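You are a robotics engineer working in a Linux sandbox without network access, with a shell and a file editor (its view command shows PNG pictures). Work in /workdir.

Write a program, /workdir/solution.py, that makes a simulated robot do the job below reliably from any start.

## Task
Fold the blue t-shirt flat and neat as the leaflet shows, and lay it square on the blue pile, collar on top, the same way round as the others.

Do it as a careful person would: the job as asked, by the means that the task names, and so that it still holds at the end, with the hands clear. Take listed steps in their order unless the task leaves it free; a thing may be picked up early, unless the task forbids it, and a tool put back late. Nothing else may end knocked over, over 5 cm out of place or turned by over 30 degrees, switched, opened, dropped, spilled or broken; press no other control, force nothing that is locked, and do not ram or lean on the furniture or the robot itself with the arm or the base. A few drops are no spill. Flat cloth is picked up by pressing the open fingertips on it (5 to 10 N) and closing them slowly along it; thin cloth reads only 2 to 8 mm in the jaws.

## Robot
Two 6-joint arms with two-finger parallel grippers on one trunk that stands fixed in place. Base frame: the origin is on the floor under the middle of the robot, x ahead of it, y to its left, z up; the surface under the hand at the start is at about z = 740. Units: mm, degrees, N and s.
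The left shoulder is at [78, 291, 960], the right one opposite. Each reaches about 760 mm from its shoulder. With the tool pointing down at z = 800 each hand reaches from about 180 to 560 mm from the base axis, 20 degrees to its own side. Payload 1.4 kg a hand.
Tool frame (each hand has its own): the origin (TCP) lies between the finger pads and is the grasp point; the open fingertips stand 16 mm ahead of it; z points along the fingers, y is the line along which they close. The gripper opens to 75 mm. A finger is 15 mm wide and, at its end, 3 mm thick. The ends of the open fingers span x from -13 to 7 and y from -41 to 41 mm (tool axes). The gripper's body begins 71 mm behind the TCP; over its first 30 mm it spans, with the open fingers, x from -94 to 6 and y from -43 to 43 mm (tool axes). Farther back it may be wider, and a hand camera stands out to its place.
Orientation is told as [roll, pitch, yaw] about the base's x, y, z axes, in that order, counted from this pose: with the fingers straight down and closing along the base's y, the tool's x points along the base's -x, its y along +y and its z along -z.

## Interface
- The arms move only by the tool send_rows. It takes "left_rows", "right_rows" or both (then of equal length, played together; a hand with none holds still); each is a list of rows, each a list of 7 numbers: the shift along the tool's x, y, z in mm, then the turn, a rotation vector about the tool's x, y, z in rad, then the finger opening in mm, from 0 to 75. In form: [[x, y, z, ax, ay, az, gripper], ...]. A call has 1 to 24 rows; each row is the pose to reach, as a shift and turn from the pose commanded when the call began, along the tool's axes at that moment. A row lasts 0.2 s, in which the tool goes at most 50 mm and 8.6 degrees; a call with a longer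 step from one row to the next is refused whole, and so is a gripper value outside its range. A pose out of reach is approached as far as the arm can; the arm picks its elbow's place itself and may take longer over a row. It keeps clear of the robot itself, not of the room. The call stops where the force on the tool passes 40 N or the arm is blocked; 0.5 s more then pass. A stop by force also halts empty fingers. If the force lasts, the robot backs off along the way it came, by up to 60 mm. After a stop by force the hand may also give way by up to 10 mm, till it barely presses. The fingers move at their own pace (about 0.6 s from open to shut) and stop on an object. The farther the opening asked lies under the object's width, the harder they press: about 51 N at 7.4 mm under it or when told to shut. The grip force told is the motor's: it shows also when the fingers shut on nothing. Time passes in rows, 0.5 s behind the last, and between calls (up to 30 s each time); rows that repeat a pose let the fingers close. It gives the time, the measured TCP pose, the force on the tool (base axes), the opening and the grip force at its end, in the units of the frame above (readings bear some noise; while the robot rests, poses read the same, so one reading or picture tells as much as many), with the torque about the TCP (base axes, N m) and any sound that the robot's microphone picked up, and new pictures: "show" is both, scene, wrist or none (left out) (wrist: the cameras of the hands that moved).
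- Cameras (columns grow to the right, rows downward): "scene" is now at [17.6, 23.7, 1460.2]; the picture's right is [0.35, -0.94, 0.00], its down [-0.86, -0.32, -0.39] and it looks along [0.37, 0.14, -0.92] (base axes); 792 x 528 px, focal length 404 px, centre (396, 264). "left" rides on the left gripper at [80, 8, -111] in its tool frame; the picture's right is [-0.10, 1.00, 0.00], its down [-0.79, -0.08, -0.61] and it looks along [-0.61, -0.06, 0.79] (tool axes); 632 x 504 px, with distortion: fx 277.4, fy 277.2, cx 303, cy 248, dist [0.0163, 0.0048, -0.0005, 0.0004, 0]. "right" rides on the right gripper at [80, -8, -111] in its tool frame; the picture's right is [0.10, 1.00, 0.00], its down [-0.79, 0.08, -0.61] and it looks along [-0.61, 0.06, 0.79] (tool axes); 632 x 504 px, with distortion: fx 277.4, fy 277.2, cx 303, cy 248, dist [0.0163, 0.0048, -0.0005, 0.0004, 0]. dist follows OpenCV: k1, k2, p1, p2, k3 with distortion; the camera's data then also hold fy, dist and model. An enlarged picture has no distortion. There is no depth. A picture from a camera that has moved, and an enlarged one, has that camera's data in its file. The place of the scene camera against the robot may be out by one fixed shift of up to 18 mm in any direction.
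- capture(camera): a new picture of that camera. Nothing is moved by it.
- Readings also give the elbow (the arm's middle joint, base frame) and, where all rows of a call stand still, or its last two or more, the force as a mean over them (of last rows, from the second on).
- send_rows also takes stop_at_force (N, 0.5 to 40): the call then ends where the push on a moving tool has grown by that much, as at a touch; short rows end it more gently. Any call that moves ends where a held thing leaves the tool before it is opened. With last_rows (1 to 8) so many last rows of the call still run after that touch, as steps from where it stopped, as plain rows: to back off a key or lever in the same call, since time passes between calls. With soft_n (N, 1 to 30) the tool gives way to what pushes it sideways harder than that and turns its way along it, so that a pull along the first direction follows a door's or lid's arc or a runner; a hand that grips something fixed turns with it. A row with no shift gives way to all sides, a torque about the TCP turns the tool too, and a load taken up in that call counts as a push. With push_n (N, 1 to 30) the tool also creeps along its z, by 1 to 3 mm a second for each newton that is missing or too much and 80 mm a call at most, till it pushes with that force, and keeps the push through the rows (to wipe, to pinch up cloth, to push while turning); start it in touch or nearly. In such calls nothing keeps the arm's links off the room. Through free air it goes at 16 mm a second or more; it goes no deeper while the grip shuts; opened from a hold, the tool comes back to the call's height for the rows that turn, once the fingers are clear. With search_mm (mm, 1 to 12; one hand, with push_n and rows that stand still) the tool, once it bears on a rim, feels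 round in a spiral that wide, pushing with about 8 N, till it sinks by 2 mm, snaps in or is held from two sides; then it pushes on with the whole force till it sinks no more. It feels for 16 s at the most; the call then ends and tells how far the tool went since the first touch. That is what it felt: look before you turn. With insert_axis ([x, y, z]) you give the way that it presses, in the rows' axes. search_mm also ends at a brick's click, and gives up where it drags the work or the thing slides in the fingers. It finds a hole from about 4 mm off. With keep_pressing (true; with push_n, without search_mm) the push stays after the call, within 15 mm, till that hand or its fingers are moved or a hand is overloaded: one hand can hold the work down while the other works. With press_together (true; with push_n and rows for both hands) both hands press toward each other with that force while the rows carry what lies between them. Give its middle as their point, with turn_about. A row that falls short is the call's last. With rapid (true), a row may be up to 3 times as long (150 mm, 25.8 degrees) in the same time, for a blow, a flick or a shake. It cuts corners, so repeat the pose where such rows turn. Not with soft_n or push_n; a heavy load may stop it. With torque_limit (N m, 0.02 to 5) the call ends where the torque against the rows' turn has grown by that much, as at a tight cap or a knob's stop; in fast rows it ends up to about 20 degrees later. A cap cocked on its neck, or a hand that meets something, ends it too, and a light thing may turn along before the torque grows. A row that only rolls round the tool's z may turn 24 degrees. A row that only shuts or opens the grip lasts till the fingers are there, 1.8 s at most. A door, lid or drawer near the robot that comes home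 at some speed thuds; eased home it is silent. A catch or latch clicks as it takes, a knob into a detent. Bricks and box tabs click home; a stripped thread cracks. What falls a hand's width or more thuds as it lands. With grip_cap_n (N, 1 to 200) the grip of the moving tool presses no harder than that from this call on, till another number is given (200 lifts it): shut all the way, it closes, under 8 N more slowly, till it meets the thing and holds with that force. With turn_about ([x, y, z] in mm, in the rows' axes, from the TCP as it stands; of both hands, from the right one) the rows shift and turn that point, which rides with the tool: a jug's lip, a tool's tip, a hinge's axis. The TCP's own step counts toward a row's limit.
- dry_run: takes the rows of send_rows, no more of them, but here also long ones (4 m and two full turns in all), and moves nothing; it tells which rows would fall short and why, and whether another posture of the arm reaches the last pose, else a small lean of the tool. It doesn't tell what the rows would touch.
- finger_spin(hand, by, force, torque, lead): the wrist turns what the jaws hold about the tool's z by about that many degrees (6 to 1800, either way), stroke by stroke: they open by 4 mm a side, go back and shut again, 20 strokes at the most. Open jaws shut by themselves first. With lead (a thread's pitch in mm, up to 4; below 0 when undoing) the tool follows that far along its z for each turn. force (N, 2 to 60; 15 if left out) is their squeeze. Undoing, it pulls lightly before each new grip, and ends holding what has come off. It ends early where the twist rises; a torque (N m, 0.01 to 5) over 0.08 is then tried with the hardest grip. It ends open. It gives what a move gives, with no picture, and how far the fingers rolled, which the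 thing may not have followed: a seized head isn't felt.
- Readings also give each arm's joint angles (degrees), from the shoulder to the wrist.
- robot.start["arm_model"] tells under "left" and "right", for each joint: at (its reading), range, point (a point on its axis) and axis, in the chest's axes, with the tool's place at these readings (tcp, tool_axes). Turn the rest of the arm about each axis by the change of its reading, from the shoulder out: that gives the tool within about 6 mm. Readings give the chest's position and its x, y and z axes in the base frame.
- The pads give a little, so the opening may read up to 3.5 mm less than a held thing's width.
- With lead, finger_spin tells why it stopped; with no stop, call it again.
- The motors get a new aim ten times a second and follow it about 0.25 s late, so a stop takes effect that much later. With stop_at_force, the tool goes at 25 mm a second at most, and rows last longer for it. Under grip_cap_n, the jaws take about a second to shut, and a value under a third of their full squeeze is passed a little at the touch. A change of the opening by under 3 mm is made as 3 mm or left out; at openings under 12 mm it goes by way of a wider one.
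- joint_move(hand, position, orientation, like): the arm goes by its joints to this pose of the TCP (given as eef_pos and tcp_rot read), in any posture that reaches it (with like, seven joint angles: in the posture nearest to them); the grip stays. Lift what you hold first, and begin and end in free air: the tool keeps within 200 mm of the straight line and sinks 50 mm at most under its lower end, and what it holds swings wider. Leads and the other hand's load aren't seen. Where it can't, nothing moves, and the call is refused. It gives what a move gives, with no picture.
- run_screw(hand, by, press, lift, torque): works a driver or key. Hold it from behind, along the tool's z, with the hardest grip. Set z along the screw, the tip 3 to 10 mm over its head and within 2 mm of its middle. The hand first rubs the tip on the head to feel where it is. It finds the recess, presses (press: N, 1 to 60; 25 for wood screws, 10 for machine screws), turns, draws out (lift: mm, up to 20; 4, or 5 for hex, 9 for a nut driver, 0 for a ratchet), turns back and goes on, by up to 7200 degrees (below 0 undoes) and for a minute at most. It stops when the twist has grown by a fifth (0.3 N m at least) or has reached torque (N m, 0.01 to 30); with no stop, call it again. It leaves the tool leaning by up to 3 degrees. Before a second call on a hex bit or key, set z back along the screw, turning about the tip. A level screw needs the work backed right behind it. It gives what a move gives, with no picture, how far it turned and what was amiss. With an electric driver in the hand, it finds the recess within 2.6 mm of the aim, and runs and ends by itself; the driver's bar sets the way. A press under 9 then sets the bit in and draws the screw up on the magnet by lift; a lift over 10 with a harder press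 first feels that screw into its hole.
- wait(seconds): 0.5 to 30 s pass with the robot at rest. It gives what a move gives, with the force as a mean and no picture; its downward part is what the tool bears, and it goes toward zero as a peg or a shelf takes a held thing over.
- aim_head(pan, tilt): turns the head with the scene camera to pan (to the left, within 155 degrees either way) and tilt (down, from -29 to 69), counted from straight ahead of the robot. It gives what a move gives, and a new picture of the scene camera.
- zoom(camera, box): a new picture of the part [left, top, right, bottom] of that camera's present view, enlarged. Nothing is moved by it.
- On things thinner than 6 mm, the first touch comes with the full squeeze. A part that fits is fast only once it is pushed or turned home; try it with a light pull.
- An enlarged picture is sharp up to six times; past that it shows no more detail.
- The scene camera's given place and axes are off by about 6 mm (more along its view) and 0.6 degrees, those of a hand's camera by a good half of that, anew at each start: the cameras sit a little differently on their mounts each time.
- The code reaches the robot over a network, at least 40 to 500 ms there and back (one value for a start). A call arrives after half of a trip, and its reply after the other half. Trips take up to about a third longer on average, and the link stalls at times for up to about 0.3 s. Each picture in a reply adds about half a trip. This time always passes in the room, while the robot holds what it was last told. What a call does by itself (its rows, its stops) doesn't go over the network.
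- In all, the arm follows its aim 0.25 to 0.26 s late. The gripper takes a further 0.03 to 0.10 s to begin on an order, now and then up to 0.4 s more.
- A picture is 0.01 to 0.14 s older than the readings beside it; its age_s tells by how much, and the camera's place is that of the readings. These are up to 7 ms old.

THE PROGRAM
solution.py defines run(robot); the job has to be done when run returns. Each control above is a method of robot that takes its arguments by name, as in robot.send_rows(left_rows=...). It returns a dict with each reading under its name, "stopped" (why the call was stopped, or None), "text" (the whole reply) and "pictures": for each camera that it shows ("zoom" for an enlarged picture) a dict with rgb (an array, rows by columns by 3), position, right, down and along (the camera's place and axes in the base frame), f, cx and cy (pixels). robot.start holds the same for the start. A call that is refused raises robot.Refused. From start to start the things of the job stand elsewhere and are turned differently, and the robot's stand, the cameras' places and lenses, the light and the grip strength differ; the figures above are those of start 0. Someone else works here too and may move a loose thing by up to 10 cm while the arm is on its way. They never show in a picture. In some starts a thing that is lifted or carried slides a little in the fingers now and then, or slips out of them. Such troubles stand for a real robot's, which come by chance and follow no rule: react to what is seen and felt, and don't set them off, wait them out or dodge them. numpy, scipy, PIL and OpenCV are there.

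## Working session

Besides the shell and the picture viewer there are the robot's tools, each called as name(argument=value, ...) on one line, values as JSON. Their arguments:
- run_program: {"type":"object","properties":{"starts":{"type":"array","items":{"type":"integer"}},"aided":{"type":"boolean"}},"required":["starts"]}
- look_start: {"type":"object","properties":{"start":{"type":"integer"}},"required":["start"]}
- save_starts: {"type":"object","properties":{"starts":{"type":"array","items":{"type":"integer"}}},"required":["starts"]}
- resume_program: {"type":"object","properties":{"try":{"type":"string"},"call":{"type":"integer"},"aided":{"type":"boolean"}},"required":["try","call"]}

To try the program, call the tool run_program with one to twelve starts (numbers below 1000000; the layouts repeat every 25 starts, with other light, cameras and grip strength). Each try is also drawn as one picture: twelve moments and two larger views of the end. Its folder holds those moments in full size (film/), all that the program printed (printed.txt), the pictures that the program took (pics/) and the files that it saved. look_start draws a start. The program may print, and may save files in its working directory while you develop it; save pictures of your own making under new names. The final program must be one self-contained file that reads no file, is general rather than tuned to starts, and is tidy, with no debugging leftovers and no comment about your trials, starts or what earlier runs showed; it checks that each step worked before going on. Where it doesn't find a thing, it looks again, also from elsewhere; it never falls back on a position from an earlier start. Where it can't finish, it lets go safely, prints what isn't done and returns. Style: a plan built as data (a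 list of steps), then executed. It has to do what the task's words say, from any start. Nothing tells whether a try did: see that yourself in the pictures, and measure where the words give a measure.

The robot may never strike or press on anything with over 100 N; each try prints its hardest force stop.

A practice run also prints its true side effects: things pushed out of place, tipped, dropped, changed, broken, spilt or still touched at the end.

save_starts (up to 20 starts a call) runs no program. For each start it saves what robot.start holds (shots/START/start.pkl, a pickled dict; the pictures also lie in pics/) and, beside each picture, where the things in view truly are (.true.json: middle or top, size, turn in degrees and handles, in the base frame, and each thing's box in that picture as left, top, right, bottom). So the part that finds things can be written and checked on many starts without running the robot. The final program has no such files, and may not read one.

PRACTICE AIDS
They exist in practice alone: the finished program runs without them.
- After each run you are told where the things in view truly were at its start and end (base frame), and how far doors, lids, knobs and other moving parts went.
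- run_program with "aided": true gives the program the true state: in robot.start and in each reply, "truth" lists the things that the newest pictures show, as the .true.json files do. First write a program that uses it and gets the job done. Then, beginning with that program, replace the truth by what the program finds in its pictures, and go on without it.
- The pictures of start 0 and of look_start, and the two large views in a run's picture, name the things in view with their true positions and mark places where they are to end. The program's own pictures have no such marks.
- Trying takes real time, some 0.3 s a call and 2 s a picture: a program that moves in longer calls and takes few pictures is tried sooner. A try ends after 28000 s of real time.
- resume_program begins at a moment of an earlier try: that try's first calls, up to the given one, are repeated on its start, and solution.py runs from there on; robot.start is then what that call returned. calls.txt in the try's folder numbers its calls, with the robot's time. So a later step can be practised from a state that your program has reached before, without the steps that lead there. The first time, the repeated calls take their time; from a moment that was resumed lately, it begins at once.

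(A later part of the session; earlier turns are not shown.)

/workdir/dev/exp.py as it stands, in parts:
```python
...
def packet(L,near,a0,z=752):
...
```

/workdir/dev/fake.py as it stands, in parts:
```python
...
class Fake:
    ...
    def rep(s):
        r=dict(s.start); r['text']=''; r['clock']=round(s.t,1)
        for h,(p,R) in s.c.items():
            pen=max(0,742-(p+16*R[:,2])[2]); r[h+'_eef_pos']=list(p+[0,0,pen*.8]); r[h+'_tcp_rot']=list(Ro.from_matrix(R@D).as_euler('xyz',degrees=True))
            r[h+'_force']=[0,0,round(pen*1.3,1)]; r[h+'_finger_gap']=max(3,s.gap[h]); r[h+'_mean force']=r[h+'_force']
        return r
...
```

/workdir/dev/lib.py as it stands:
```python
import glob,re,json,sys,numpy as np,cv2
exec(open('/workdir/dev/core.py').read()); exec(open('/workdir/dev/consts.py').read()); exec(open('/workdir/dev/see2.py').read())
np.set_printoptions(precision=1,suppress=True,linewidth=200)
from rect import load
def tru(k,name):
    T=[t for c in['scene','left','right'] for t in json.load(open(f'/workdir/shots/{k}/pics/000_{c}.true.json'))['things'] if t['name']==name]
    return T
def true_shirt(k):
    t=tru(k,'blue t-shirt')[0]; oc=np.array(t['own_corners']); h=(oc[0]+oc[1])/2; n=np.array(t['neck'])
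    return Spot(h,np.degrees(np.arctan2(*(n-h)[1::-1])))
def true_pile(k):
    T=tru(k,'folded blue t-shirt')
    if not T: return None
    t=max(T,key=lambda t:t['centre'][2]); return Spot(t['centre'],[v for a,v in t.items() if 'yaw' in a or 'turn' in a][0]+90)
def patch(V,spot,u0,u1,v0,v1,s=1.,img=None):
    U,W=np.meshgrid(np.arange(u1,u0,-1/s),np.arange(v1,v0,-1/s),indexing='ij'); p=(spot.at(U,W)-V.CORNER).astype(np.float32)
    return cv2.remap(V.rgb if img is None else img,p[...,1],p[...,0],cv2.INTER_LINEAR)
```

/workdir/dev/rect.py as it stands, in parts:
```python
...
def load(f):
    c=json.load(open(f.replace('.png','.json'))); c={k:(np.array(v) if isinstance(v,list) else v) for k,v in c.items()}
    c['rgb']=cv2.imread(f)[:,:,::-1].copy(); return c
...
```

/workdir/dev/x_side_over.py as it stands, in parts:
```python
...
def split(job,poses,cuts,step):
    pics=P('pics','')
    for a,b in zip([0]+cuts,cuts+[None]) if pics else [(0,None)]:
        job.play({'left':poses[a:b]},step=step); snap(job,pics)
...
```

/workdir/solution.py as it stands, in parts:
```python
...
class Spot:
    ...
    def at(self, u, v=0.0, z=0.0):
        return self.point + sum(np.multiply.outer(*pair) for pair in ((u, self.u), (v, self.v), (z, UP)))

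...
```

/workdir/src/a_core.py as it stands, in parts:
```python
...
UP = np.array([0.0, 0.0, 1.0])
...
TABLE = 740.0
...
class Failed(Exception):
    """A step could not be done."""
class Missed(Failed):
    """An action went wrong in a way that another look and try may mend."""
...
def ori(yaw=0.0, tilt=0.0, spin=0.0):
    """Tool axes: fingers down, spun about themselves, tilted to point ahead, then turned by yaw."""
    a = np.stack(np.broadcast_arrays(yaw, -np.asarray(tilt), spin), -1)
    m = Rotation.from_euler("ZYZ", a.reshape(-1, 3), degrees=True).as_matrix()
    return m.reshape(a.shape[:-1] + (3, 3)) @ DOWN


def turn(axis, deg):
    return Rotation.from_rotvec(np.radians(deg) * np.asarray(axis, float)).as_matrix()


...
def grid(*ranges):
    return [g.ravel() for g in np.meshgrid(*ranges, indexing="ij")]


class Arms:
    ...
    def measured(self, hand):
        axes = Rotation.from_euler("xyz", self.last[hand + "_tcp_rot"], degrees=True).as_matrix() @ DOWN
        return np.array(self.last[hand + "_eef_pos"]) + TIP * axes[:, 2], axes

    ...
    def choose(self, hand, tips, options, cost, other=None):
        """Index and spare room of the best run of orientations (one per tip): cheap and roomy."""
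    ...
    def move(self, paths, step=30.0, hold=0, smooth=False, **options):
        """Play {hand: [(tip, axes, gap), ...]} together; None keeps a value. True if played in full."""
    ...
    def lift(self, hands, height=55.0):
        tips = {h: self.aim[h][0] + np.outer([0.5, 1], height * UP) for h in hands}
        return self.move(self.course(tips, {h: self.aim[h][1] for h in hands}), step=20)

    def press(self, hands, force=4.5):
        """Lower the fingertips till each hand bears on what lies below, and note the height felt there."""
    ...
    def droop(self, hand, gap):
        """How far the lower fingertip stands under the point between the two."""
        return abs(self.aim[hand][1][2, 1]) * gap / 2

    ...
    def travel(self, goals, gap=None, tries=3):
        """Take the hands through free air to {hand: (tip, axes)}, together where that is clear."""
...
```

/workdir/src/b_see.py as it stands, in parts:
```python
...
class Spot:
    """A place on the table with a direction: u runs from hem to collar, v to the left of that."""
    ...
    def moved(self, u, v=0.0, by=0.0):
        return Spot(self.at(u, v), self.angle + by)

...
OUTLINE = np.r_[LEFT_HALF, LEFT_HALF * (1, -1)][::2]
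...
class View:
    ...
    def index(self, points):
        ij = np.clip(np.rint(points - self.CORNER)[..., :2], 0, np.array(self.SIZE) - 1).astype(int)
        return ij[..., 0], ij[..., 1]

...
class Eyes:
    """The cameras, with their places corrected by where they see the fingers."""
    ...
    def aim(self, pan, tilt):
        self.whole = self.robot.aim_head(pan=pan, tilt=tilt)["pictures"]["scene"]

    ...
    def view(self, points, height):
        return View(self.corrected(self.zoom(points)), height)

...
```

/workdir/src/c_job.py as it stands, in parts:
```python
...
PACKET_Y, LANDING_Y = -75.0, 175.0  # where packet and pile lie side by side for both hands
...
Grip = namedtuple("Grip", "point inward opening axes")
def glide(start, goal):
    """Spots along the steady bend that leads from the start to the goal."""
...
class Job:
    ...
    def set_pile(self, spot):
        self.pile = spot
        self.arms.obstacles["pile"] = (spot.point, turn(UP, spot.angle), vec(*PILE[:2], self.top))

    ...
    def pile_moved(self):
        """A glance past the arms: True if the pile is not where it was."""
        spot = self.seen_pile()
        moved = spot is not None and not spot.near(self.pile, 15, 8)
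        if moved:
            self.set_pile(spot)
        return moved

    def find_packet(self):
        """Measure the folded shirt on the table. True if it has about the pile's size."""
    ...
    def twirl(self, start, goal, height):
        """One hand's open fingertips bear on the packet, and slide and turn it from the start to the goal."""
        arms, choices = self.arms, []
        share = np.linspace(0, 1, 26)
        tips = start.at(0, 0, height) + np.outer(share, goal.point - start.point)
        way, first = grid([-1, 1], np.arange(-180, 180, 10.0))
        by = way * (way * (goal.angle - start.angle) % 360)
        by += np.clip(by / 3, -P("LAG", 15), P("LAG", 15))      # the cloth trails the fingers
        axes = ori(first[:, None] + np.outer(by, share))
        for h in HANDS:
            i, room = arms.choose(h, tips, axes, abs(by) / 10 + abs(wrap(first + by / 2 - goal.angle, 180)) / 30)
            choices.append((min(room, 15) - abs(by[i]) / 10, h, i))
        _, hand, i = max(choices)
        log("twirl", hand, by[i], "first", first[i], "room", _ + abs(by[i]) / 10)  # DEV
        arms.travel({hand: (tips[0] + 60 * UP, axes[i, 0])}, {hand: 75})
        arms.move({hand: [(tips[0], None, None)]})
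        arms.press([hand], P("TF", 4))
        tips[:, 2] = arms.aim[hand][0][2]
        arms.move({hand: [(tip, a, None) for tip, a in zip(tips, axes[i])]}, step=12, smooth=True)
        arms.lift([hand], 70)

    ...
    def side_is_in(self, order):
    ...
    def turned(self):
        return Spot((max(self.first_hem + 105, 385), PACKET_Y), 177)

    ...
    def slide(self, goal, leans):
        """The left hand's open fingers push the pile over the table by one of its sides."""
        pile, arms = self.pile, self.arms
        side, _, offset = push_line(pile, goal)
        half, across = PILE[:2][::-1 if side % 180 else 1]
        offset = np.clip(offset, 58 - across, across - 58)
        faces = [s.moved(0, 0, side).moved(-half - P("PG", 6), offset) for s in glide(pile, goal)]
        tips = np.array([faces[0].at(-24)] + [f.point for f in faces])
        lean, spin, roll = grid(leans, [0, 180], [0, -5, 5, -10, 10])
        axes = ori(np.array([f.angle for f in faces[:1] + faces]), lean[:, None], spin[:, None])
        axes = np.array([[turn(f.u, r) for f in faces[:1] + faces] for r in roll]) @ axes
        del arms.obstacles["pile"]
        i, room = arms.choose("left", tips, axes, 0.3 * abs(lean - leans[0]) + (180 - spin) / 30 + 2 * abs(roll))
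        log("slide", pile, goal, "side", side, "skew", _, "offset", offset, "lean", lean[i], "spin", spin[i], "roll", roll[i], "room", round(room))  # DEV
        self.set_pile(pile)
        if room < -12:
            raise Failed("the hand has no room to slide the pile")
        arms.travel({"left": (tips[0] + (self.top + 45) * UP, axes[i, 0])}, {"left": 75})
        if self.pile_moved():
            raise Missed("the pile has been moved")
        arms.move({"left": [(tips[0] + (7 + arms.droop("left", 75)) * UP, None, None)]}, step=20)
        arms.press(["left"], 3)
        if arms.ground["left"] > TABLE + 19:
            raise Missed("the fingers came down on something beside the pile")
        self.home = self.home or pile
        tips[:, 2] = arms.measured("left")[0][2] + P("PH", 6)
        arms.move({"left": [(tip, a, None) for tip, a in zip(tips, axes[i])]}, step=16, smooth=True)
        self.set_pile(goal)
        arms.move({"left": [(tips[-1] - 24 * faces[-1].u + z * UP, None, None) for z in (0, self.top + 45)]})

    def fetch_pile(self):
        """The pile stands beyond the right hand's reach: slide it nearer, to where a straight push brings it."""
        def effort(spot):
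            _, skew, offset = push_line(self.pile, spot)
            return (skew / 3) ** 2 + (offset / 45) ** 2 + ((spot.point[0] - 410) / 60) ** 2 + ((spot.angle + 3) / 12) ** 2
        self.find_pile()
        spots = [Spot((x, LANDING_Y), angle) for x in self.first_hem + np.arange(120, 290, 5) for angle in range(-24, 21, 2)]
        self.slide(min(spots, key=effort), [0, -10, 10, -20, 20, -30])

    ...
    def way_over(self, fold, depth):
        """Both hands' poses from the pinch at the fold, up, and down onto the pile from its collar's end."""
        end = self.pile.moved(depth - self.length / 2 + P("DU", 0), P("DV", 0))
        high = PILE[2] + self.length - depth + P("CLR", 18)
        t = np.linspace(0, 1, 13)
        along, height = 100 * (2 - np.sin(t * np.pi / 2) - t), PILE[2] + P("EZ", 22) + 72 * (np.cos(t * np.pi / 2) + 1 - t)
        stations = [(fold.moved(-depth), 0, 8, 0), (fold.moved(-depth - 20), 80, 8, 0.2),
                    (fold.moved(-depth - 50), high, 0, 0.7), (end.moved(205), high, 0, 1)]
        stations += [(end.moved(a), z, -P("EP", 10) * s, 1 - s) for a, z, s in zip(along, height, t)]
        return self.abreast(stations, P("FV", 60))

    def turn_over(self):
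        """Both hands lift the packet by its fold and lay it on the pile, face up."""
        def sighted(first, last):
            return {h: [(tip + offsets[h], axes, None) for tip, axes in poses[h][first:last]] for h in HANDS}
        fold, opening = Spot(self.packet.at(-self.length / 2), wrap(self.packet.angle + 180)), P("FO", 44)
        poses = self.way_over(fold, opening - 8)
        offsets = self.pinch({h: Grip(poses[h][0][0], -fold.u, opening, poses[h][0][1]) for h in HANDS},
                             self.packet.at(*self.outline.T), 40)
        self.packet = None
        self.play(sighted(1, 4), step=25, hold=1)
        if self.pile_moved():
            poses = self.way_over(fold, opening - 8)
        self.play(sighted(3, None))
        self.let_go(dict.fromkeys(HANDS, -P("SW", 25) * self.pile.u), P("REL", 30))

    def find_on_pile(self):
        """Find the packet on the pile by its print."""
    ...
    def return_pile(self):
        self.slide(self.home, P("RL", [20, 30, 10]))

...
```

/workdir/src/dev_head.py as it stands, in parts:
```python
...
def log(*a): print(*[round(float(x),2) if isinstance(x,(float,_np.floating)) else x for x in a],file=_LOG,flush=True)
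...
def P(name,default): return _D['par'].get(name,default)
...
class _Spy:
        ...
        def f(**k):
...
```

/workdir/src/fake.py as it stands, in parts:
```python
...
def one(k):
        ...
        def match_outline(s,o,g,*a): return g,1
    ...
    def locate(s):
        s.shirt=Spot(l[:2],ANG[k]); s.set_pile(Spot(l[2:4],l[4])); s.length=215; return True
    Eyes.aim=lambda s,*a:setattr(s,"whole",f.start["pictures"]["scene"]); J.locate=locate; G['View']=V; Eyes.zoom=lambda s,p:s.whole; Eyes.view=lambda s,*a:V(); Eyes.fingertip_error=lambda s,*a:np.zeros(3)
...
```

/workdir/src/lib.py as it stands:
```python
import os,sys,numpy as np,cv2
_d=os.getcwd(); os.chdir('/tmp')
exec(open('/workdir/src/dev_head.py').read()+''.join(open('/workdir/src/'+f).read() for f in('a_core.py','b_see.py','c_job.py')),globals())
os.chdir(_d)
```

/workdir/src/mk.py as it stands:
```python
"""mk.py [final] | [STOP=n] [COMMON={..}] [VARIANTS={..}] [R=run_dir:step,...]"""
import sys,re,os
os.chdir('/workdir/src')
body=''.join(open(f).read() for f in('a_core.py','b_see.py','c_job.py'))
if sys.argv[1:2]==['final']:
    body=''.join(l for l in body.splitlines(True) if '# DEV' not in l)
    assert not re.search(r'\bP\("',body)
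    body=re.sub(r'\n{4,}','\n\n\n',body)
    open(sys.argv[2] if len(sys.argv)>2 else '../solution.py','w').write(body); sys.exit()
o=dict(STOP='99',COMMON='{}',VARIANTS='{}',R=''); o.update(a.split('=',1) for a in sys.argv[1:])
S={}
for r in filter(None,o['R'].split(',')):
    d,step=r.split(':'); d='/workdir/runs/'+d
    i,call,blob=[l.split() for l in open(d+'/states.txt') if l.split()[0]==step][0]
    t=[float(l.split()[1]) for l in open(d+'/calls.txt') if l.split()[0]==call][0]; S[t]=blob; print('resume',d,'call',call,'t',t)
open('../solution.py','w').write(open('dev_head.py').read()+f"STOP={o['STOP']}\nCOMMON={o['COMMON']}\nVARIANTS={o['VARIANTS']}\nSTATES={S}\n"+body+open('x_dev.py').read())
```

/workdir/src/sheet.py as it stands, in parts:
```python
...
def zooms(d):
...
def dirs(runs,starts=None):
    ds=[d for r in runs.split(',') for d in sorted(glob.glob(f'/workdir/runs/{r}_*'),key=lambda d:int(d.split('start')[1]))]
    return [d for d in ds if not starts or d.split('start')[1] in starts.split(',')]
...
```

```bash
cd /workdir/src; python3 - <<'E'
s=open('fake.py').read()
s=s.replace("s.length=215; return True","s.length=222; s.first_hem=l[0]; s.first_side=-1 if l[1]>0 else 1; fr=G['turn'](np.array([0,1.,0]),30); s.arms.obstacles['leaflet']=(s.shirt.at(434,435)+fr@[50,0,150],fr,np.array([50,300,160.])); return True")
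open('fake.py','w').write(s)
E
wc -l ../solution.py; time python3 fake.py 2>&1 | cut -c1-420
```

```text
1181 ../solution.py
0 t 242 cpu 3 {('left joint', 150): -7.5, ('left joint', 160): -7.0, ('left joint', 170): -0.2, ('left joint', 190): -5.6} {'9travel': -0.21}
1 t 258 cpu 3 {('left joint', 170): -7.5, ('left joint', 180): -2.5, ('left joint', 230): -2.0} {'9travel': -0.21}
2 t 279 cpu 3 {} {}
3 t 259 cpu 3 {} {}
4 t 261 cpu 3 {('left joint', 170): -7.5, ('left joint', 180): -5.0, ('left joint', 190): -0.2} {'9travel': -0.21}
5 t 260 cpu 3 {('left joint', 170): -7.5, ('left joint', 180): -3.2} {'9travel': -0.21}
6 t 282 cpu 3 {('left joint', 190): -7.5, ('left joint', 200): -3.4, ('left joint', 210): -0.2, ('left joint', 260): -7.3} {'9travel': -0.21}
7 t 279 cpu 3 {('left joint', 190): -7.5, ('left joint', 200): -2.9} {'2course': -1.0, '9travel': -0.21}
8 t 245 cpu 3 {('left joint', 140): -0.8, ('left joint', 160): -9.6, ('left joint', 170): -2.5, ('left joint', 240): -5.5} {'9abreast': -2.0, '9travel': -0.8}
9 t 285 cpu 3 {('left joint', 190): -7.5, ('left joint', 200): -7.0, ('left joint', 210): -0.2, ('left joint', 260): -8.7} {'9travel': -0.21}
10 t 261 cpu 3 {('left joint', 170): -7.5, ('left joint', 180): -3.4, ('left joint', 190): -0.2} {'9travel': -0.21}
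11 t 258 cpu 3 {('leafletleft', 0): -35.8, ('leafletleft', 10): -51.0, ('leafletleft', 20): -51.0, ('leafletleft', 30): -12.4, ('leafletleft', 120): -10.4, ('left joint', 170): -7.5, ('left joint', 180): -2.5, ('left joint', 230): -0.2} {'9travel': -0.21}
12 t 248 cpu 3 {('left joint', 150): -2.8, ('left joint', 160): -9.6, ('left joint', 170): -4.6, ('left joint', 190): -1.3, ('left joint', 220): -7.8, ('left joint', 240): -2.6} {'9abreast': -2.0, '9travel': -0.8}
13 t 278 cpu 3 {('left joint', 190): -7.5, ('left joint', 200): -2.7} {'9travel': -0.21}
14 t 244 cpu 3 {('left joint', 160): -9.6, ('left joint', 170): -2.5, ('left joint', 220): -6.6} {'9abreast': -2.0, '9travel': -0.8}
15 t 258 cpu 3 {('left joint', 170): -7.5, ('left joint', 180): -2.9, ('left joint', 240): -9.4} {'9travel': -0.21}
16 t 258 cpu 3 {('left joint', 170): -7.5, ('left joint', 180): -2.5} {'9travel': -0.21}
17 t 241 cpu 3 {('left joint', 150): -7.5, ('left joint', 160): -2.9} {'9travel': -0.21}
18 t 261 cpu 3 {('left joint', 170): -7.5, ('left joint', 180): -3.2} {'9travel': -0.21}
19 t 288 cpu 3 {('left joint', 200): -7.5, ('left joint', 210): -2.1} {'9travel': -0.21}
20 t 284 cpu 3 {('left joint', 200): -7.5, ('left joint', 210): -2.0, ('left joint', 260): -8.3} {'4course': -1.0, '9travel': -0.21}
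21 t 259 cpu 3 {('leafletleft', 0): -51.0, ('leafletleft', 10): -51.0, ('leafletleft', 20): -51.0, ('leafletleft', 30): -24.1, ('leafletleft', 70): -11.4, ('leafletleft', 80): -39.0, ('leafletleft', 120): -13.1, ('left joint', 170): -7.5, ('left joint', 180): -2.5} {'9travel': -0.21}
22 t 243 cpu 3 {('left joint', 150): -7.5, ('left joint', 160): -7.0, ('left joint', 170): -2.0, ('left joint', 220): -4.5} {'2course': -1.0, '9travel': -0.21}
23 t 280 cpu 3 {('leafletleft', 40): -32.0, ('leafletleft', 50): -39.0, ('leafletleft', 60): -51.0, ('leafletleft', 70): -51.0, ('leafletleft', 80): -17.0, ('leafletleft', 90): -27.5, ('leafletleft', 100): -44.7, ('leafletleft', 140): -15.9, ('leafletleft', 190): -7.0, ('left joint', 190): -7.5, ('left joint', 200): -2.7, ('left joint', 260): -0.2} {'9travel': -0.21}
24 t 263 cpu 3 {('left joint', 170): -7.5, ('left joint', 180): -7.0, ('left joint', 190): -0.2} {'2course': -1.0, '9travel': -0.21}
Could not square it on the pile: the fingertips did not meet the table.
Could not square it on the pile: the fingertips did not meet the table.
Could not square it on the pile: the fingertips did not meet the table.
Could not square it on the pile: the fingertips did not meet the table.
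Could not square it on the pile: the fingertips did not meet the table.
Could not square it on the pile: the fingertips did not meet the table.
Could not square it on the pile: the fingertips did not meet the table.
Could not square it on the pile: the fingertips did not meet the table.
Could not square it on the pile: the fingertips did not meet the table.
Could not square it on the pile: the fingertips did not meet the table.
Could not square it on the pile: the fingertips did not meet the table.
Could not square it on the pile: the fingertips did not meet the table.
Could not square it on the pile: the fingertips did not meet the table.
Could not square it on the pile: the fingertips did not meet the table.
Could not square it on the pile: the fingertips did not meet the table.
Could not square it on the pile: the fingertips did not meet the table.
Could not square it on the pile: the fingertips did not meet the table.
Could not square it on the pile: the fingertips did not meet the table.
Could not square it on the pile: the fingertips did not meet the table.
Could not square it on the pile: the fingertips did not meet the table.
Could not square it on the pile: the fingertips did not meet the table.
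Could not square it on the pile: the fingertips did not meet the table.
Could not square it on the pile: the fingertips did not meet the table.
Could not square it on the pile: the fingertips did not meet the table.
Could not square it on the pile: the fingertips did not meet the table.
real	0m40.174s
user	1m15.152s
sys	0m2.396s
```

```bash
cd /workdir/src; python3 - <<'E'
import json
for k in (11,21,23,0):
  for c in ('scene','left'):
    for t in json.load(open(f'/workdir/shots/{k}/pics/000_{c}.true.json'))['things']:
        if 'shirt' not in t['name']: print(k,c,{a:b for a,b in t.items() if a not in('box',)})
E
sed -n '/^STEP 8/,/^STEP 10/p' /tmp/fk/1/log.txt | cut -c1-150 | awk 'NR<4 || !/F \[0, 0, [0-9.]*\] gap 75/ || /ori/ && NR%3==0' | head -60
```

```text
11 scene {'name': 'leaflet', 'centre': [725.0, 355.0, 873.0], 'size': [420.0, 193.0, 265.0], 'yaw': -90.0, 'tilt': 0, 'foot_top_z': [740.0, 1005.0]}
11 left {'name': 'leaflet', 'centre': [725.0, 355.0, 873.0], 'size': [420.0, 193.0, 265.0], 'yaw': -90.0, 'tilt': 0, 'foot_top_z': [740.0, 1005.0]}
21 scene {'name': 'leaflet', 'centre': [718.0, 356.0, 873.0], 'size': [420.0, 193.0, 265.0], 'yaw': -89.0, 'tilt': 0, 'foot_top_z': [740.0, 1005.0]}
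21 left {'name': 'leaflet', 'centre': [718.0, 356.0, 873.0], 'size': [420.0, 193.0, 265.0], 'yaw': -89.0, 'tilt': 0, 'foot_top_z': [740.0, 1005.0]}
23 scene {'name': 'leaflet', 'centre': [716.0, 412.0, 873.0], 'size': [420.0, 193.0, 265.0], 'yaw': -92.0, 'tilt': 0, 'foot_top_z': [740.0, 1005.0]}
23 left {'name': 'leaflet', 'centre': [716.0, 412.0, 873.0], 'size': [420.0, 193.0, 265.0], 'yaw': -92.0, 'tilt': 0, 'foot_top_z': [740.0, 1005.0]}
STEP 8 slide the pile within reach of both hands call 65 t 152.1
slide Spot((331.0,366.0),20.0) Spot((367.0,175.0),0.0) side -90 skew 0.67 offset 24.74 lean 0 spin 180 roll 0 room 46
  t=154.4 l aim [311.5 491.9 827. ] err [-0.  0.  0.] ori [110.  -0.   0.] F [0, 0, 0.0] gap 75.0
  t=158.3 l aim [311.5 491.9 742.8] err [-0.  0.  0.] ori [110.  -0.   0.] F [0, 0, 0.0] gap 75.0
  t=164.4 l aim [391.7 276.  747.5] err [-0.  0.  0.] ori [90. -0.  0.] F [0, 0, 0.0] gap 75.0
STEP 9 turn the packet over onto the pile call 74 t 168.8
abreast [20. 30.] 30 room 10
travel lack 0.21 [('left', 'right')]
  t=173.9 l aim [470.9 -10.7 825.8] err [-0. -0.  0.] ori [-90.  20.  -9.] F [0, 0, 0.0] gap 75.0
  t=176.1 l aim [485.  -20.2 801.2] err [ 0. -0.  0.] ori [-90.  20.  -9.] F [0, 0, 0.0] gap 75.0
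  t=177.8 l aim [485.  -20.2 760.1] err [ 0. -0.  0.] ori [-90.  20.  -9.] F [0, 0, 0.0] gap 44.0
  t=177.8 r aim [ 478.7 -140.   760.1] err [-0.  0.  0.] ori [82. 30.  9.] F [0, 0, 0.0] gap 44.0
  t=178.9 l aim [485.  -20.2 756.6] err [ 0. -0.  0.] ori [-90.  20.  -9.] F [0, 0, 0.0] gap 44.0
  t=178.9 r aim [ 478.7 -140.   757.1] err [-0.  0.  0.] ori [82. 30.  9.] F [0, 0, 0.0] gap 44.0
  t=180.0 l aim [485.  -20.2 753.1] err [ 0. -0.  0.] ori [-90.  20.  -9.] F [0, 0, 0.0] gap 44.0
  t=180.0 r aim [ 478.7 -140.   754.1] err [-0.  0.  0.] ori [82. 30.  9.] F [0, 0, 0.0] gap 44.0
  t=181.1 l aim [485.  -20.2 749.6] err [ 0. -0.  0.] ori [-90.  20.  -9.] F [0, 0, 0.0] gap 44.0
  t=181.1 r aim [ 478.7 -140.   751.1] err [-0.  0.  0.] ori [82. 30.  9.] F [0, 0, 0.0] gap 44.0
  t=182.2 l aim [485.  -20.2 746.1] err [ 0. -0.  0.] ori [-90.  20.  -9.] F [0, 0, 0.0] gap 44.0
  t=182.2 r aim [ 478.7 -140.   748.1] err [-0.  0.  0.] ori [82. 30.  9.] F [0, 0, 0.0] gap 44.0
  t=183.3 l aim [485.  -20.2 742.6] err [ 0. -0.  0.] ori [-90.  20.  -9.] F [0, 0, 0.0] gap 44.0
  t=183.3 r aim [ 478.7 -140.   745.1] err [-0.  0.  0.] ori [82. 30.  9.] F [0, 0, 0.0] gap 44.0
  t=184.4 l aim [485.  -20.2 739.1] err [ 0.  -0.   2.4] ori [-90.  20.  -9.] F [0, 0, 3.8] gap 44.0
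  t=184.4 r aim [ 478.7 -140.   742.1] err [-0.  0.  0.] ori [82. 30.  9.] F [0, 0, 0.0] gap 44.0
  t=185.5 l aim [485.  -20.2 737.3] err [ 0.  -0.   3.8] ori [-90.  20.  -9.] F [0, 0, 6.1] gap 44.0
  t=185.5 r aim [ 478.7 -140.   739.1] err [-0.   0.   2.3] ori [82. 30.  9.] F [0, 0, 3.7] gap 44.0
  t=186.6 r aim [ 478.7 -140.   737.6] err [-0.   0.   3.5] ori [82. 30.  9.] F [0, 0, 5.7] gap 44.0
  t=189.3 l aim [463.  -19.  737.3] err [0.  0.  3.8] ori [-90.  20.  -9.] F [0, 0, 6.1] gap 3
  t=189.3 r aim [ 456.8 -138.8  737.6] err [-0.   0.   3.5] ori [82. 30.  9.] F [0, 0, 5.7] gap 3
  t=194.8 l aim [497. 235. 986.] err [0. 0. 0.] ori [-100.   17.   32.] F [0, 0, 0.0] gap 3
  t=194.8 r aim [497. 115. 986.] err [-0.  0. -0.] ori [106.  26. -34.] F [0, 0, 0.0] gap 3
  t=198.7 l aim [292. 235. 804.] err [ 0.  0. -0.] ori [-94.  20.  11.] F [0, 0, 0.0] gap 3
  t=198.7 r aim [292. 115. 804.] err [-0. -0. -0.] ori [ 96.  29. -12.] F [0, 0, 0.0] gap 3
  t=200.6 l aim [267.  235.  806.6] err [ 0.  0. -0.] ori [-94.  20.  11.] F [0, 0, 0.0] gap 30.0
  t=200.6 r aim [267.  115.  806.6] err [-0. -0. -0.] ori [ 96.  29. -12.] F [0, 0, 0.0] gap 30.0
course left [0. 0. 0.] room 56
course right [0. 0. 0.] room 4
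course left [0. 0. 0.] room 4
  t=202.3 l aim [267.  235.  861.6] err [ 0.  0. -0.] ori [-94.  20.  11.] F [0, 0, 0.0] gap 30.0
  t=202.3 r aim [267.  115.  861.6] err [-0. -0. -0.] ori [ 96.  29. -12.] F [0, 0, 0.0] gap 30.0
  t=207.6 l aim [130. 520. 965.] err [ 0.  0. -0.] ori [60.  0. -0.] F [0, 0, 0.0] gap 30.0
  t=207.6 r aim [ 130. -520.  965.] err [0. 0. 0.] ori [-60.   0.   0.] F [0, 0, 0.0] gap 30.0
STEP 10 square it on the pile call 92 t 207.6
```

```bash
cd /workdir/src; cat > ed.py <<'E'
class F:
    def __init__(s,n): s.n='/workdir/src/'+n; s.s=open(s.n).read()
    def rep(s,a,b):
        assert s.s.count(a)==1,(s.s.count(a),a); s.s=s.s.replace(a,b)
    def between(s,a,b,new):
        assert s.s.count(a)==1,(s.s.count(a),a)
        i=s.s.index(a); j=s.s.index(b,i); s.s=s.s[:i]+new+s.s[j:]
    def __enter__(s): return s
    def __exit__(s,t,*a):
        if t is None: open(s.n,'w').write(s.s)
E
python3 - <<'E'
from ed import F
with F('c_job.py') as f:
    f.between('        faces = [s.moved(0, 0, side)','    def fetch_pile','''        faces = [s.moved(0, 0, side).moved(-half - P("PG", 6), offset) for s in glide(pile, goal)]
        faces = [faces[0].moved(-24)] * 2 + faces + [faces[-1].moved(-24)] * 2
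        tips = np.array([f.point for f in faces])
        tips[[0, -1], 2] += self.top + 45
        lean, spin, roll = grid(leans, [0, 180], [0, -5, 5, -10, 10])
        axes = ori(np.array([f.angle for f in faces]), lean[:, None], spin[:, None])
        axes = np.array([[turn(f.u, r) for f in faces] for r in roll]) @ axes
        del arms.obstacles["pile"]
        i, room = arms.choose("left", tips, axes, 0.3 * abs(lean - leans[0]) + (180 - spin) / 30 + 2 * abs(roll))
        log("slide", pile, goal, "side", side, "skew", _, "offset", offset, "lean", lean[i], "spin", spin[i], "roll", roll[i], "room", round(room))  # DEV
        self.set_pile(pile)
        if room < -30:
            raise Failed("the hand has no room to slide the pile")
        arms.travel({"left": (tips[0], axes[i, 0])}, {"left": 75})
        if self.pile_moved():
            raise Missed("the pile has been moved")
        arms.move({"left": [(tips[1] + (7 + arms.droop("left", 75)) * UP, None, None)]}, step=20)
        arms.press(["left"], 3)
        if arms.ground["left"] > TABLE + 19:
            raise Missed("the fingers came down on something beside the pile")
        self.home = self.home or pile
        tips[1:-1, 2] = arms.measured("left")[0][2] + P("PH", 6)
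        arms.move({"left": [(tip, a, None) for tip, a in zip(tips[1:-2], axes[i, 1:-2])]}, step=16, smooth=True)
        self.set_pile(goal)
        arms.move({"left": [(tip, None, None) for tip in tips[-2:]]})

''')
    f.rep('''        stations = [(fold.moved(-depth), 0, 8, 0), (fold.moved(-depth - 20), 80, 8, 0.2),
''','''        stations = [(fold.moved(-5), 0, 8, 0), (fold.moved(-depth), 0, 8, 0), (fold.moved(-depth - 20), 80, 8, 0.2),
''')
    f.rep("Grip(poses[h][0][0], -fold.u, opening, poses[h][0][1])","Grip(poses[h][1][0], -fold.u, opening, poses[h][1][1])")
    f.rep("sighted(1, 4)","sighted(2, 5)"); f.rep("sighted(3, None)","sighted(4, None)")
    f.rep("105, 385)","105, 350)")
    f.between("        share = np.linspace(0, 1, 26)","        way, first","""        share = np.r_[0, np.linspace(0, 1, 26), 1]
        tips = start.at(0, 0, height) + np.outer(share, goal.point - start.point)
        tips[[0, -1], 2] += 60
""")
    f.between("        arms.travel({hand: (tips[0] + 60 * UP","    # ----","""        arms.travel({hand: (tips[0], axes[i, 0])}, {hand: 75})
        arms.move({hand: [(tips[1], None, None)]})
        arms.press([hand], P("TF", 4))
        tips[1:-1, 2] = arms.aim[hand][0][2]
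        arms.move({hand: [(tip, a, None) for tip, a in zip(tips[1:-1], axes[i, 1:-1])]}, step=12, smooth=True)
        arms.lift([hand], 70)

""")
with F('../dev/fake.py') as f:
    f.rep("or 'table' in t['name']","or t['name'] in('table','leaflet')")
    f.rep("pen=max(0,742-","pen=max(0,(800 if s.G['_D'].get('name','').startswith('square') else 742)-")
E
python3 mk.py; time python3 fake.py 2>&1 | cut -c1-420; grep -h "^slide" /tmp/fk/{0,1,3,4,8,9,12,15,19,22}/log.txt
```

```text
0 t 230 cpu 3 {} {}
1 t 241 cpu 3 {} {}
2 t 264 cpu 3 {} {}
3 t 244 cpu 3 {} {}
4 t 245 cpu 3 {} {}
5 t 244 cpu 3 {} {}
6 t 266 cpu 3 {} {}
7 t 263 cpu 3 {} {'2course': -1.0}
8 t 229 cpu 3 {('left joint', 160): -2.2, ('left joint', 220): -4.0} {'9abreast': -18.0, '11slide': -21.0}
9 t 264 cpu 3 {} {}
10 t 244 cpu 3 {} {}
11 t 242 cpu 3 {} {}
12 t 235 cpu 3 {('left joint', 160): -2.2} {'9abreast': -18.0}
13 t 262 cpu 3 {} {}
14 t 228 cpu 3 {('left joint', 160): -2.2, ('right table', 160): -3.9, ('right table', 170): -3.9} {'9abreast': -18.0}
15 t 242 cpu 3 {} {'11slide': -5.0}
16 t 241 cpu 3 {} {}
17 t 224 cpu 3 {} {'9abreast': -2.0}
18 t 244 cpu 3 {} {}
19 t 272 cpu 3 {} {}
20 t 267 cpu 4 {} {'4course': -1.0}
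21 t 242 cpu 3 {} {}
22 t 227 cpu 3 {} {'2course': -1.0}
23 t 263 cpu 4 {} {}
24 t 249 cpu 3 {} {'2course': -1.0}
slide Spot((532.0,446.0),1.0) Spot((503.0,175.0),-12.0) side -90 skew -0.61 offset 13.0 lean -20 spin 0 roll 0 room 18
slide Spot((503.0,175.0),-12.0) Spot((532.0,446.0),1.0) side 90 skew -0.61 offset -10.98 lean 10 spin 0 roll 0 room 10
slide Spot((331.0,366.0),20.0) Spot((367.0,175.0),0.0) side -90 skew 0.67 offset 24.74 lean 0 spin 180 roll 0 room 46
slide Spot((367.0,175.0),0.0) Spot((331.0,366.0),20.0) side 90 skew 0.67 offset -26.98 lean 10 spin 180 roll 0 room 26
slide Spot((373.0,442.0),-25.0) Spot((327.0,175.0),4.0) side -90 skew 0.72 offset -28.1 lean 0 spin 180 roll 0 room 46
slide Spot((327.0,175.0),4.0) Spot((373.0,442.0),-25.0) side 90 skew 0.72 offset 25.7 lean 20 spin 180 roll 0 room 16
slide Spot((464.0,295.0),-27.0) Spot((426.0,175.0),-8.0) side -90 skew -0.07 offset -37.82 lean 0 spin 180 roll 0 room 46
slide Spot((426.0,175.0),-8.0) Spot((464.0,295.0),-27.0) side 90 skew -0.07 offset 38.05 lean 20 spin 180 roll 0 room 18
slide Spot((528.0,471.0),28.0) Spot((552.0,175.0),-16.0) side -90 skew -1.36 offset 39.5 lean -20 spin 180 roll 10 room 14
slide Spot((552.0,175.0),-16.0) Spot((528.0,471.0),28.0) side 90 skew -1.36 offset -34.98 lean 10 spin 0 roll -10 room -21
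slide Spot((427.0,434.0),23.0) Spot((462.0,175.0),-6.0) side -90 skew -0.8 offset 29.22 lean 0 spin 180 roll 0 room 46
slide Spot((462.0,175.0),-6.0) Spot((427.0,434.0),23.0) side 90 skew -0.8 offset -26.55 lean 10 spin 0 roll 0 room 2
slide Spot((468.0,488.0),30.0) Spot((512.0,175.0),-12.0) side -90 skew -1.0 offset 35.05 lean 0 spin 0 roll 0 room 21
slide Spot((512.0,175.0),-12.0) Spot((468.0,488.0),30.0) side 90 skew -1.0 offset -31.74 lean 10 spin 0 roll -5 room 14
slide Spot((470.0,322.0),16.0) Spot((485.0,175.0),-4.0) side -90 skew -0.17 offset 34.31 lean 0 spin 180 roll 0 room 46
slide Spot((485.0,175.0),-4.0) Spot((470.0,322.0),16.0) side 90 skew -0.17 offset -33.73 lean 10 spin 0 roll -5 room -5
slide Spot((327.0,365.0),-23.0) Spot((298.0,175.0),4.0) side -90 skew 0.82 offset -36.67 lean 0 spin 180 roll 0 room 23
slide Spot((298.0,175.0),4.0) Spot((327.0,365.0),-23.0) side 90 skew 0.82 offset 33.94 lean 10 spin 180 roll 10 room 4
slide Spot((467.0,448.0),24.0) Spot((497.0,175.0),-10.0) side -90 skew -0.73 offset 32.32 lean 0 spin 180 roll 0 room 33
slide Spot((497.0,175.0),-10.0) Spot((467.0,448.0),24.0) side 90 skew -0.73 offset -29.9 lean 10 spin 0 roll -5 room 17
real	0m41.955s
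user	1m17.201s
sys	0m2.566s
```

```bash
cd /workdir/src; python3 - <<'E'
from ed import F
with F('c_job.py') as f:
    f.rep("Spot((max(self.first_hem + 105, 350), PACKET_Y), 177)","Spot((max(self.first_hem + 92, 350), PACKET_Y), 183)")
    f.rep("for x in self.first_hem + np.arange(120, 290, 5) for angle in range(-24, 21, 2)]","for angle in range(-24, 21, 2)\n                 for x in np.arange(self.first_hem + 120, min(self.first_hem + 290, 526), 5)]")
    f.rep('P("RL", [20, 30, 10])','P("RL", [20, 30, 10, 0])')
    f.rep("[0, -5, 5, -10, 10]","np.arange(-15, 16, 5)")
E
python3 mk.py; time python3 fake.py 0 8 12 14 15 9 17 19 22 2>&1 | cut -c1-420; grep -h "^slide\|^abr\|^twirl" /tmp/fk/{0,8,9,12,15,19}/log.txt
```

```text
0 t 232 cpu 3 {} {}
8 t 234 cpu 3 {} {'9abreast': -2.0}
12 t 232 cpu 3 {} {'9abreast': -2.0}
14 t 225 cpu 3 {} {'9abreast': -2.0}
15 t 242 cpu 3 {} {}
9 t 268 cpu 3 {} {}
17 t 224 cpu 3 {} {}
19 t 272 cpu 3 {} {}
22 t 227 cpu 3 {} {'2course': -1.0}
twirl right 192.6 first -70.0 room 15.0
slide Spot((532.0,446.0),1.0) Spot((503.0,175.0),-12.0) side -90 skew -0.61 offset 13.0 lean -20 spin 0 roll 0 room 18
abreast [15. 35.] 50 room 13
twirl left -6.67 first 50.0 room 15.0
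slide Spot((503.0,175.0),-12.0) Spot((532.0,446.0),1.0) side 90 skew -0.61 offset -10.98 lean 0 spin 0 roll 0 room 29
twirl right -192.1 first 120.0 room 15.0
slide Spot((528.0,471.0),28.0) Spot((522.0,175.0),-24.0) side -90 skew -3.16 offset 49.38 lean 0 spin 0 roll 10 room 23
abreast [25. 35.] 50 room -2
twirl left -6.67 first 90.0 room 15.0
slide Spot((522.0,175.0),-24.0) Spot((528.0,471.0),28.0) side 90 skew -3.16 offset -38.9 lean 0 spin 0 roll -10 room 2
twirl right -191.9 first 120.0 room 15.0
slide Spot((427.0,434.0),23.0) Spot((462.0,175.0),-6.0) side -90 skew -0.8 offset 29.22 lean 0 spin 180 roll 0 room 46
abreast [15. 35.] 40 room 13
twirl left -6.67 first 0.0 room 15.0
slide Spot((462.0,175.0),-6.0) Spot((427.0,434.0),23.0) side 90 skew -0.8 offset -26.55 lean 0 spin 180 roll 0 room 7
twirl right -191.9 first 120.0 room 15.0
slide Spot((468.0,488.0),30.0) Spot((512.0,175.0),-12.0) side -90 skew -1.0 offset 35.05 lean 0 spin 0 roll 0 room 21
abreast [25. 30.] 50 room -2
twirl left -6.67 first 60.0 room 15.0
slide Spot((512.0,175.0),-12.0) Spot((468.0,488.0),30.0) side 90 skew -1.0 offset -31.74 lean 10 spin 0 roll -5 room 14
twirl right -190.6 first 120.0 room 15.0
slide Spot((470.0,322.0),16.0) Spot((485.0,175.0),-4.0) side -90 skew -0.17 offset 34.31 lean 0 spin 180 roll 0 room 46
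abreast [15. 35.] 50 room 13
twirl left -6.67 first 0.0 room 15.0
slide Spot((485.0,175.0),-4.0) Spot((470.0,322.0),16.0) side 90 skew -0.17 offset -33.73 lean 0 spin 0 roll 0 room 10
twirl right -191.1 first 120.0 room 15.0
slide Spot((327.0,365.0),-23.0) Spot((298.0,175.0),4.0) side -90 skew 0.82 offset -36.67 lean 0 spin 180 roll 0 room 23
abreast [20. 30.] 20 room 6
twirl left -6.67 first 10.0 room 15.0
slide Spot((298.0,175.0),4.0) Spot((327.0,365.0),-23.0) side 90 skew 0.82 offset 33.94 lean 0 spin 180 roll 5 room 5
real	0m15.246s
user	0m26.863s
sys	0m1.043s
```

```bash
cd /workdir/src; cat > /tmp/tv.py <<'E'
import sys; sys.path.insert(0,'/workdir/src')
import lib,pickle,base64; from lib import *
from sheet import dirs,zooms,load
lib.log=lambda *a:print('  ',*[round(float(x),2) if isinstance(x,(float,np.floating)) else x for x in a])
class A: pass
def mk(st,f):
    j=Job.__new__(Job); j.arms=A(); j.arms.travel=lambda g:None; j.arms.obstacles={}
    j.eyes=Eyes.__new__(Eyes); j.eyes.error=st['error']; j.eyes.zoom=lambda p:load(f)
    j.loose=['sleeve','hem']; j.top,j.print_to_pile,j.off_middle=42,(48,0,0),0
    for k,v in st['job'].items():
        if v is not None: setattr(j,k,Spot(*v[1:]) if isinstance(v,tuple) and v[0]=='S' else v)
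    return j
def states(d): return {int(l.split()[0]):pickle.loads(base64.b64decode(l.split()[2])) for l in open(d+'/states.txt')}
for d in dirs('036'):
    S=states(d); Z,_=zooms(d); print(d)
    if 3 in Z: print(mk(S[3],Z[3][0]).side_is_in(1))
    if 5 in Z:
        print(mk(S[5],Z[5][0]).side_is_in(-1))
        print([l.split('neck')[1][:22] for l in open(d+'/log.txt') if 'TRUTH c' in l][-1:])
d='/workdir/runs/033_start22'; S=states(d); Z,_=zooms(d); print(Z)
j=mk(S[10],Z[10][0]); j.packet=j.packet.moved(110); j.find_packet()
j=mk(S[12],Z[12][0]); print(j.pile_moved())
j=mk(S[13],Z[13][0]); j.find_on_pile()
E
python3 /tmp/tv.py
```

```text
/workdir/runs/036_start1
   half Spot((187.9,-21.1),1.4) 0.61 [79.5 80.5 79.5 78.5 76.5 76.5 75.5 74.5 81.5]
True
   half Spot((175.3,11.7),-2.3) 0.48 [70.5 69.5 69.5 69.5 69.5 70.5 68.5 68.5 67.5]
   strip Spot((174.5,-7.7),-0.3) length 423.47 off 5.04 0.89 [173. 174. 173. 171. 168. 166. 165. 162. 159. 157. 156. 151. 148. 151. 153.]
True
[' [615.0, -7.0, 742.0] ']
/workdir/runs/036_start2
   half Spot((164.8,13.4),-2.8) 0.61 [89.5 88.5 87.5 86.5 85.5 84.5 83.5 83.5 82.5]
True
   half Spot((151.1,16.8),-0.5) 0.47 [94.5 98.5 95.5 91.5 89.5 88.5 88.5 89.5 90.5]
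   strip Spot((151.9,21.9),-0.9) length 408.28 off -1.04 0.88 [178. 185. 184. 182. 182. 177. 175. 175. 174. 172. 173. 174. 174. 175. 173.]
True
[' [591.0, 12.0, 742.0] ']
/workdir/runs/036_start3
/workdir/runs/036_start7
   half Spot((152.2,22.2),0.2) 0.57 [71.5 80.5 84.5 88.5 88.5 87.5 86.5 86.5 85.5]
True
   half Spot((137.2,15.9),2.1) 0.47 [94.5 90.5 89.5 88.5 85.5 83.5 79.5 76.5 70.5]
   strip Spot((136.0,30.9),-1.2) length 385.85 off 12.56 0.82 [160. 159. 161. 165. 171. 171. 170. 169. 167. 165. 163. 162. 159. 156. 153.]
True
[' [574.0, 34.0, 742.0] ']
/workdir/runs/036_start8
   half Spot((290.6,-10.0),2.3) 0.83 [90.5 88.5 85.5 83.5 82.5 80.5 79.5 78.5 76.5]
True
   half Spot((285.1,0.5),0.4) 0.62 [ 82.5  85.5  87.5  87.5  89.5  90.5  88.5  91.5 102.5]
   strip Spot((284.6,-3.1),3.3) length 427.04 off -6.83 0.95 [168. 167. 166. 167. 165. 164. 165. 163. 163. 160. 160. 157. 158. 162. 166.]
True
[' [717.0, 13.0, 742.0] ']
/workdir/runs/036_start9
   half Spot((166.8,-18.9),1.2) 0.62 [81.5 81.5 80.5 79.5 78.5 77.5 76.5 74.5 75.5]
True
   half Spot((150.8,-11.5),-1.9) 0.48 [100.5  82.5  84.5  89.5  89.5  89.5  89.5  89.5  89.5]
   strip Spot((150.5,-19.1),-1.3) length 401.45 off 2.06 0.91 [167. 157. 155. 160. 162. 168. 169. 170. 170. 171. 171. 172. 170. 169. 168.]
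True
[' [592.0, -24.0, 742.0]']
/workdir/runs/036_start11
   half Spot((186.8,-16.2),0.3) 0.61 [80.5 80.5 80.5 80.5 79.5 78.5 78.5 77.5 76.5]
True
   half Spot((180.4,-0.1),-0.7) 0.46 [83.5 81.5 80.5 78.5 78.5 77.5 76.5 75.5 73.5]
   strip Spot((179.9,-4.8),-0.3) length 426.11 off 1.82 0.88 [174. 173. 171. 170. 167. 165. 165. 163. 162. 159. 158. 156. 155. 152. 149.]
True
[' [621.0, -3.0, 742.0] ']
/workdir/runs/036_start15
   half Spot((214.7,-14.6),-2.3) 0.88 [84.5 82.5 79.5 78.5 77.5 77.5 76.5 74.5 74.5]
True
   half Spot((214.8,-24.1),1.5) 0.66 [94.5 91.5 91.5 92.5 91.5 91.5 91.5 92.5 90.5]
   strip Spot((217.4,-29.2),1.0) length 426.57 off 6.09 0.9 [176. 172. 171. 170. 170. 171. 171. 171. 171. 168. 168. 167. 167. 166. 163.]
True
[' [651.0, -13.0, 742.0]']
/workdir/runs/036_start16
   half Spot((190.9,-7.4),0.5) 0.59 [92.5 91.5 90.5 88.5 87.5 87.5 86.5 83.5 82.5]
True
   half Spot((178.9,7.9),-1.0) 0.5 [60.5 58.5 56.5 48.5 48.5 51.5 61.5 72.5 82.5]
   strip Spot((179.2,-18.6),1.9) length 425.31 off 6.84 0.85 [156. 153. 153. 152. 149. 143. 139. 139. 140. 141. 147. 153. 157. 162. 166.]
True
[' [621.0, -1.0, 742.0] ']
/workdir/runs/036_start19
   half Spot((166.0,-21.4),-1.4) 0.61 [97.5 93.5 91.5 89.5 88.5 86.5 85.5 85.5 84.5]
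True
   half Spot((157.7,-21.9),-3.0) 0.47 [95.5 96.5 96.5 95.5 95.5 93.5 92.5 92.5 92.5]
   strip Spot((157.4,-23.5),-3.4) length 411.22 off 4.65 0.89 [189. 190. 187. 186. 185. 183. 183. 182. 181. 178. 176. 178. 177. 178. 175.]
True
[' [600.0, -45.0, 742.0]']
/workdir/runs/036_start22
   half Spot((228.9,-1.0),2.8) 0.81 [74.5 75.5 76.5 77.5 77.5 78.5 78.5 79.5 80.5]
True
   half Spot((221.8,17.6),0.3) 0.69 [85.5 86.5 86.5 85.5 85.5 86.5 87.5 87.5 88.5]
   strip Spot((223.3,15.9),1.4) length 427.03 off -1.69 0.91 [171. 171. 172. 171. 170. 168. 168. 167. 167. 166. 166. 165. 167. 166. 163.]
True
[' [662.0, 27.0, 742.0] ']
/workdir/runs/036_start24
   half Spot((206.7,16.2),0.3) 0.85 [88.5 91.5 91.5 92.5 92.5 92.5 94.5 97.5 99.5]
True
   half Spot((189.3,22.0),0.8) 0.5 [90.5 89.5 88.5 88.5 86.5 85.5 81.5 75.5 84.5]
   strip Spot((189.7,25.6),-1.2) length 424.9 off 8.22 0.87 [178. 179. 179. 180. 180. 181. 181. 181. 180. 179. 176. 176. 176. 184. 189.]
True
[' [630.0, 22.0, 742.0] ']
{10: ['/workdir/runs/033_start22/pics/068_zoom.png'], 11: ['/workdir/runs/033_start22/pics/086_zoom.png', '/workdir/runs/033_start22/pics/087_zoom.png'], 12: ['/workdir/runs/033_start22/pics/102_zoom.png', '/workdir/runs/033_start22/pics/115_zoom.png'], 13: ['/workdir/runs/033_start22/pics/117_zoom.png'], 14: ['/workdir/runs/033_start22/pics/123_zoom.png']}
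   packet Spot((426.0,12.5),177.9) length 212.0 [180. 179. 182. 181. 182. 181. 181. 180. 179. 178. 179.]
   pile Spot((430.1,179.3),-12.8) 0.87
False
   on pile [ 91.8 -15.8] -12.62 0.19Traceback (most recent call last):
  File "/tmp/tv.py", line 23, in <module>
    j=mk(S[13],Z[13][0]); j.find_on_pile()
                          ~~~~~~~~~~~~~~^^
  File "<string>", line 1101, in find_on_pile
lib.Failed: the shirt does not lie face up on the pile
```

```bash
cd /workdir/src; python3 - <<'E'
from ed import F
with F('c_job.py') as f:
    f.between("        kept = (OUTLINE","        stations = np.linspace(60, 400, 18)","""        half = np.c_[OUTLINE[:, 0], np.minimum(OUTLINE[:, 1] * self.first_side, 88) * self.first_side]
        self.shirt, score = view.match_outline(half[half[:, 1] * side < 70], self.shirt, 110 if order > 0 else 30)
""")
E
python3 /tmp/tv.py 2>&1 | grep -A1 "^True" | grep half; python3 mk.py 'VARIANTS={0:{"PH":12},4:{"RL":[10,20,0]},8:{"PH":12},10:{"RL":[10,20,0],"PH":12},15:{"PH":12},22:{"RL":[10,20,0],"PH":12}}'; python3 fake.py 3
```

```text
   half Spot((175.9,-3.7),0.7) 0.57 [82.5 79.5 77.5 74.5 73.5 71.5 68.5 65.5 64.5]
   half Spot((151.3,17.2),0.2) 0.65 [93.5 96.5 93.5 88.5 86.5 85.5 84.5 85.5 85.5]
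   half Spot((137.0,21.8),1.9) 0.56 [88.5 84.5 84.5 82.5 80.5 78.5 74.5 71.5 66.5]
   half Spot((284.1,2.6),3.7) 0.83 [79.5 76.5 76.5 75.5 74.5 73.5 70.5 69.5 77.5]
   half Spot((149.0,-26.3),-0.7) 0.54 [85.5 69.5 72.5 77.5 79.5 79.5 80.5 81.5 82.5]
   half Spot((179.0,-5.4),1.7) 0.65 [86.5 82.5 79.5 76.5 74.5 72.5 68.5 66.5 62.5]
   half Spot((217.6,-31.0),0.4) 0.76 [86.5 82.5 81.5 81.5 79.5 79.5 78.5 78.5 76.5]
   half Spot((179.7,-2.0),1.2) 0.67 [68.5 64.5 60.5 51.5 50.5 51.5 59.5 68.5 77.5]
   half Spot((158.6,-17.4),-4.5) 0.66 [98.5 98.5 97.5 95.5 94.5 90.5 88.5 88.5 87.5]
   half Spot((223.0,17.5),2.3) 0.83 [83.5 83.5 81.5 78.5 78.5 77.5 77.5 76.5 74.5]
   half Spot((199.5,25.8),-1.8) 0.69 [ 89.5  89.5  91.5  92.5  92.5  91.5  90.5  90.5 100.5]
3 t 243 cpu 3 {} {}
```

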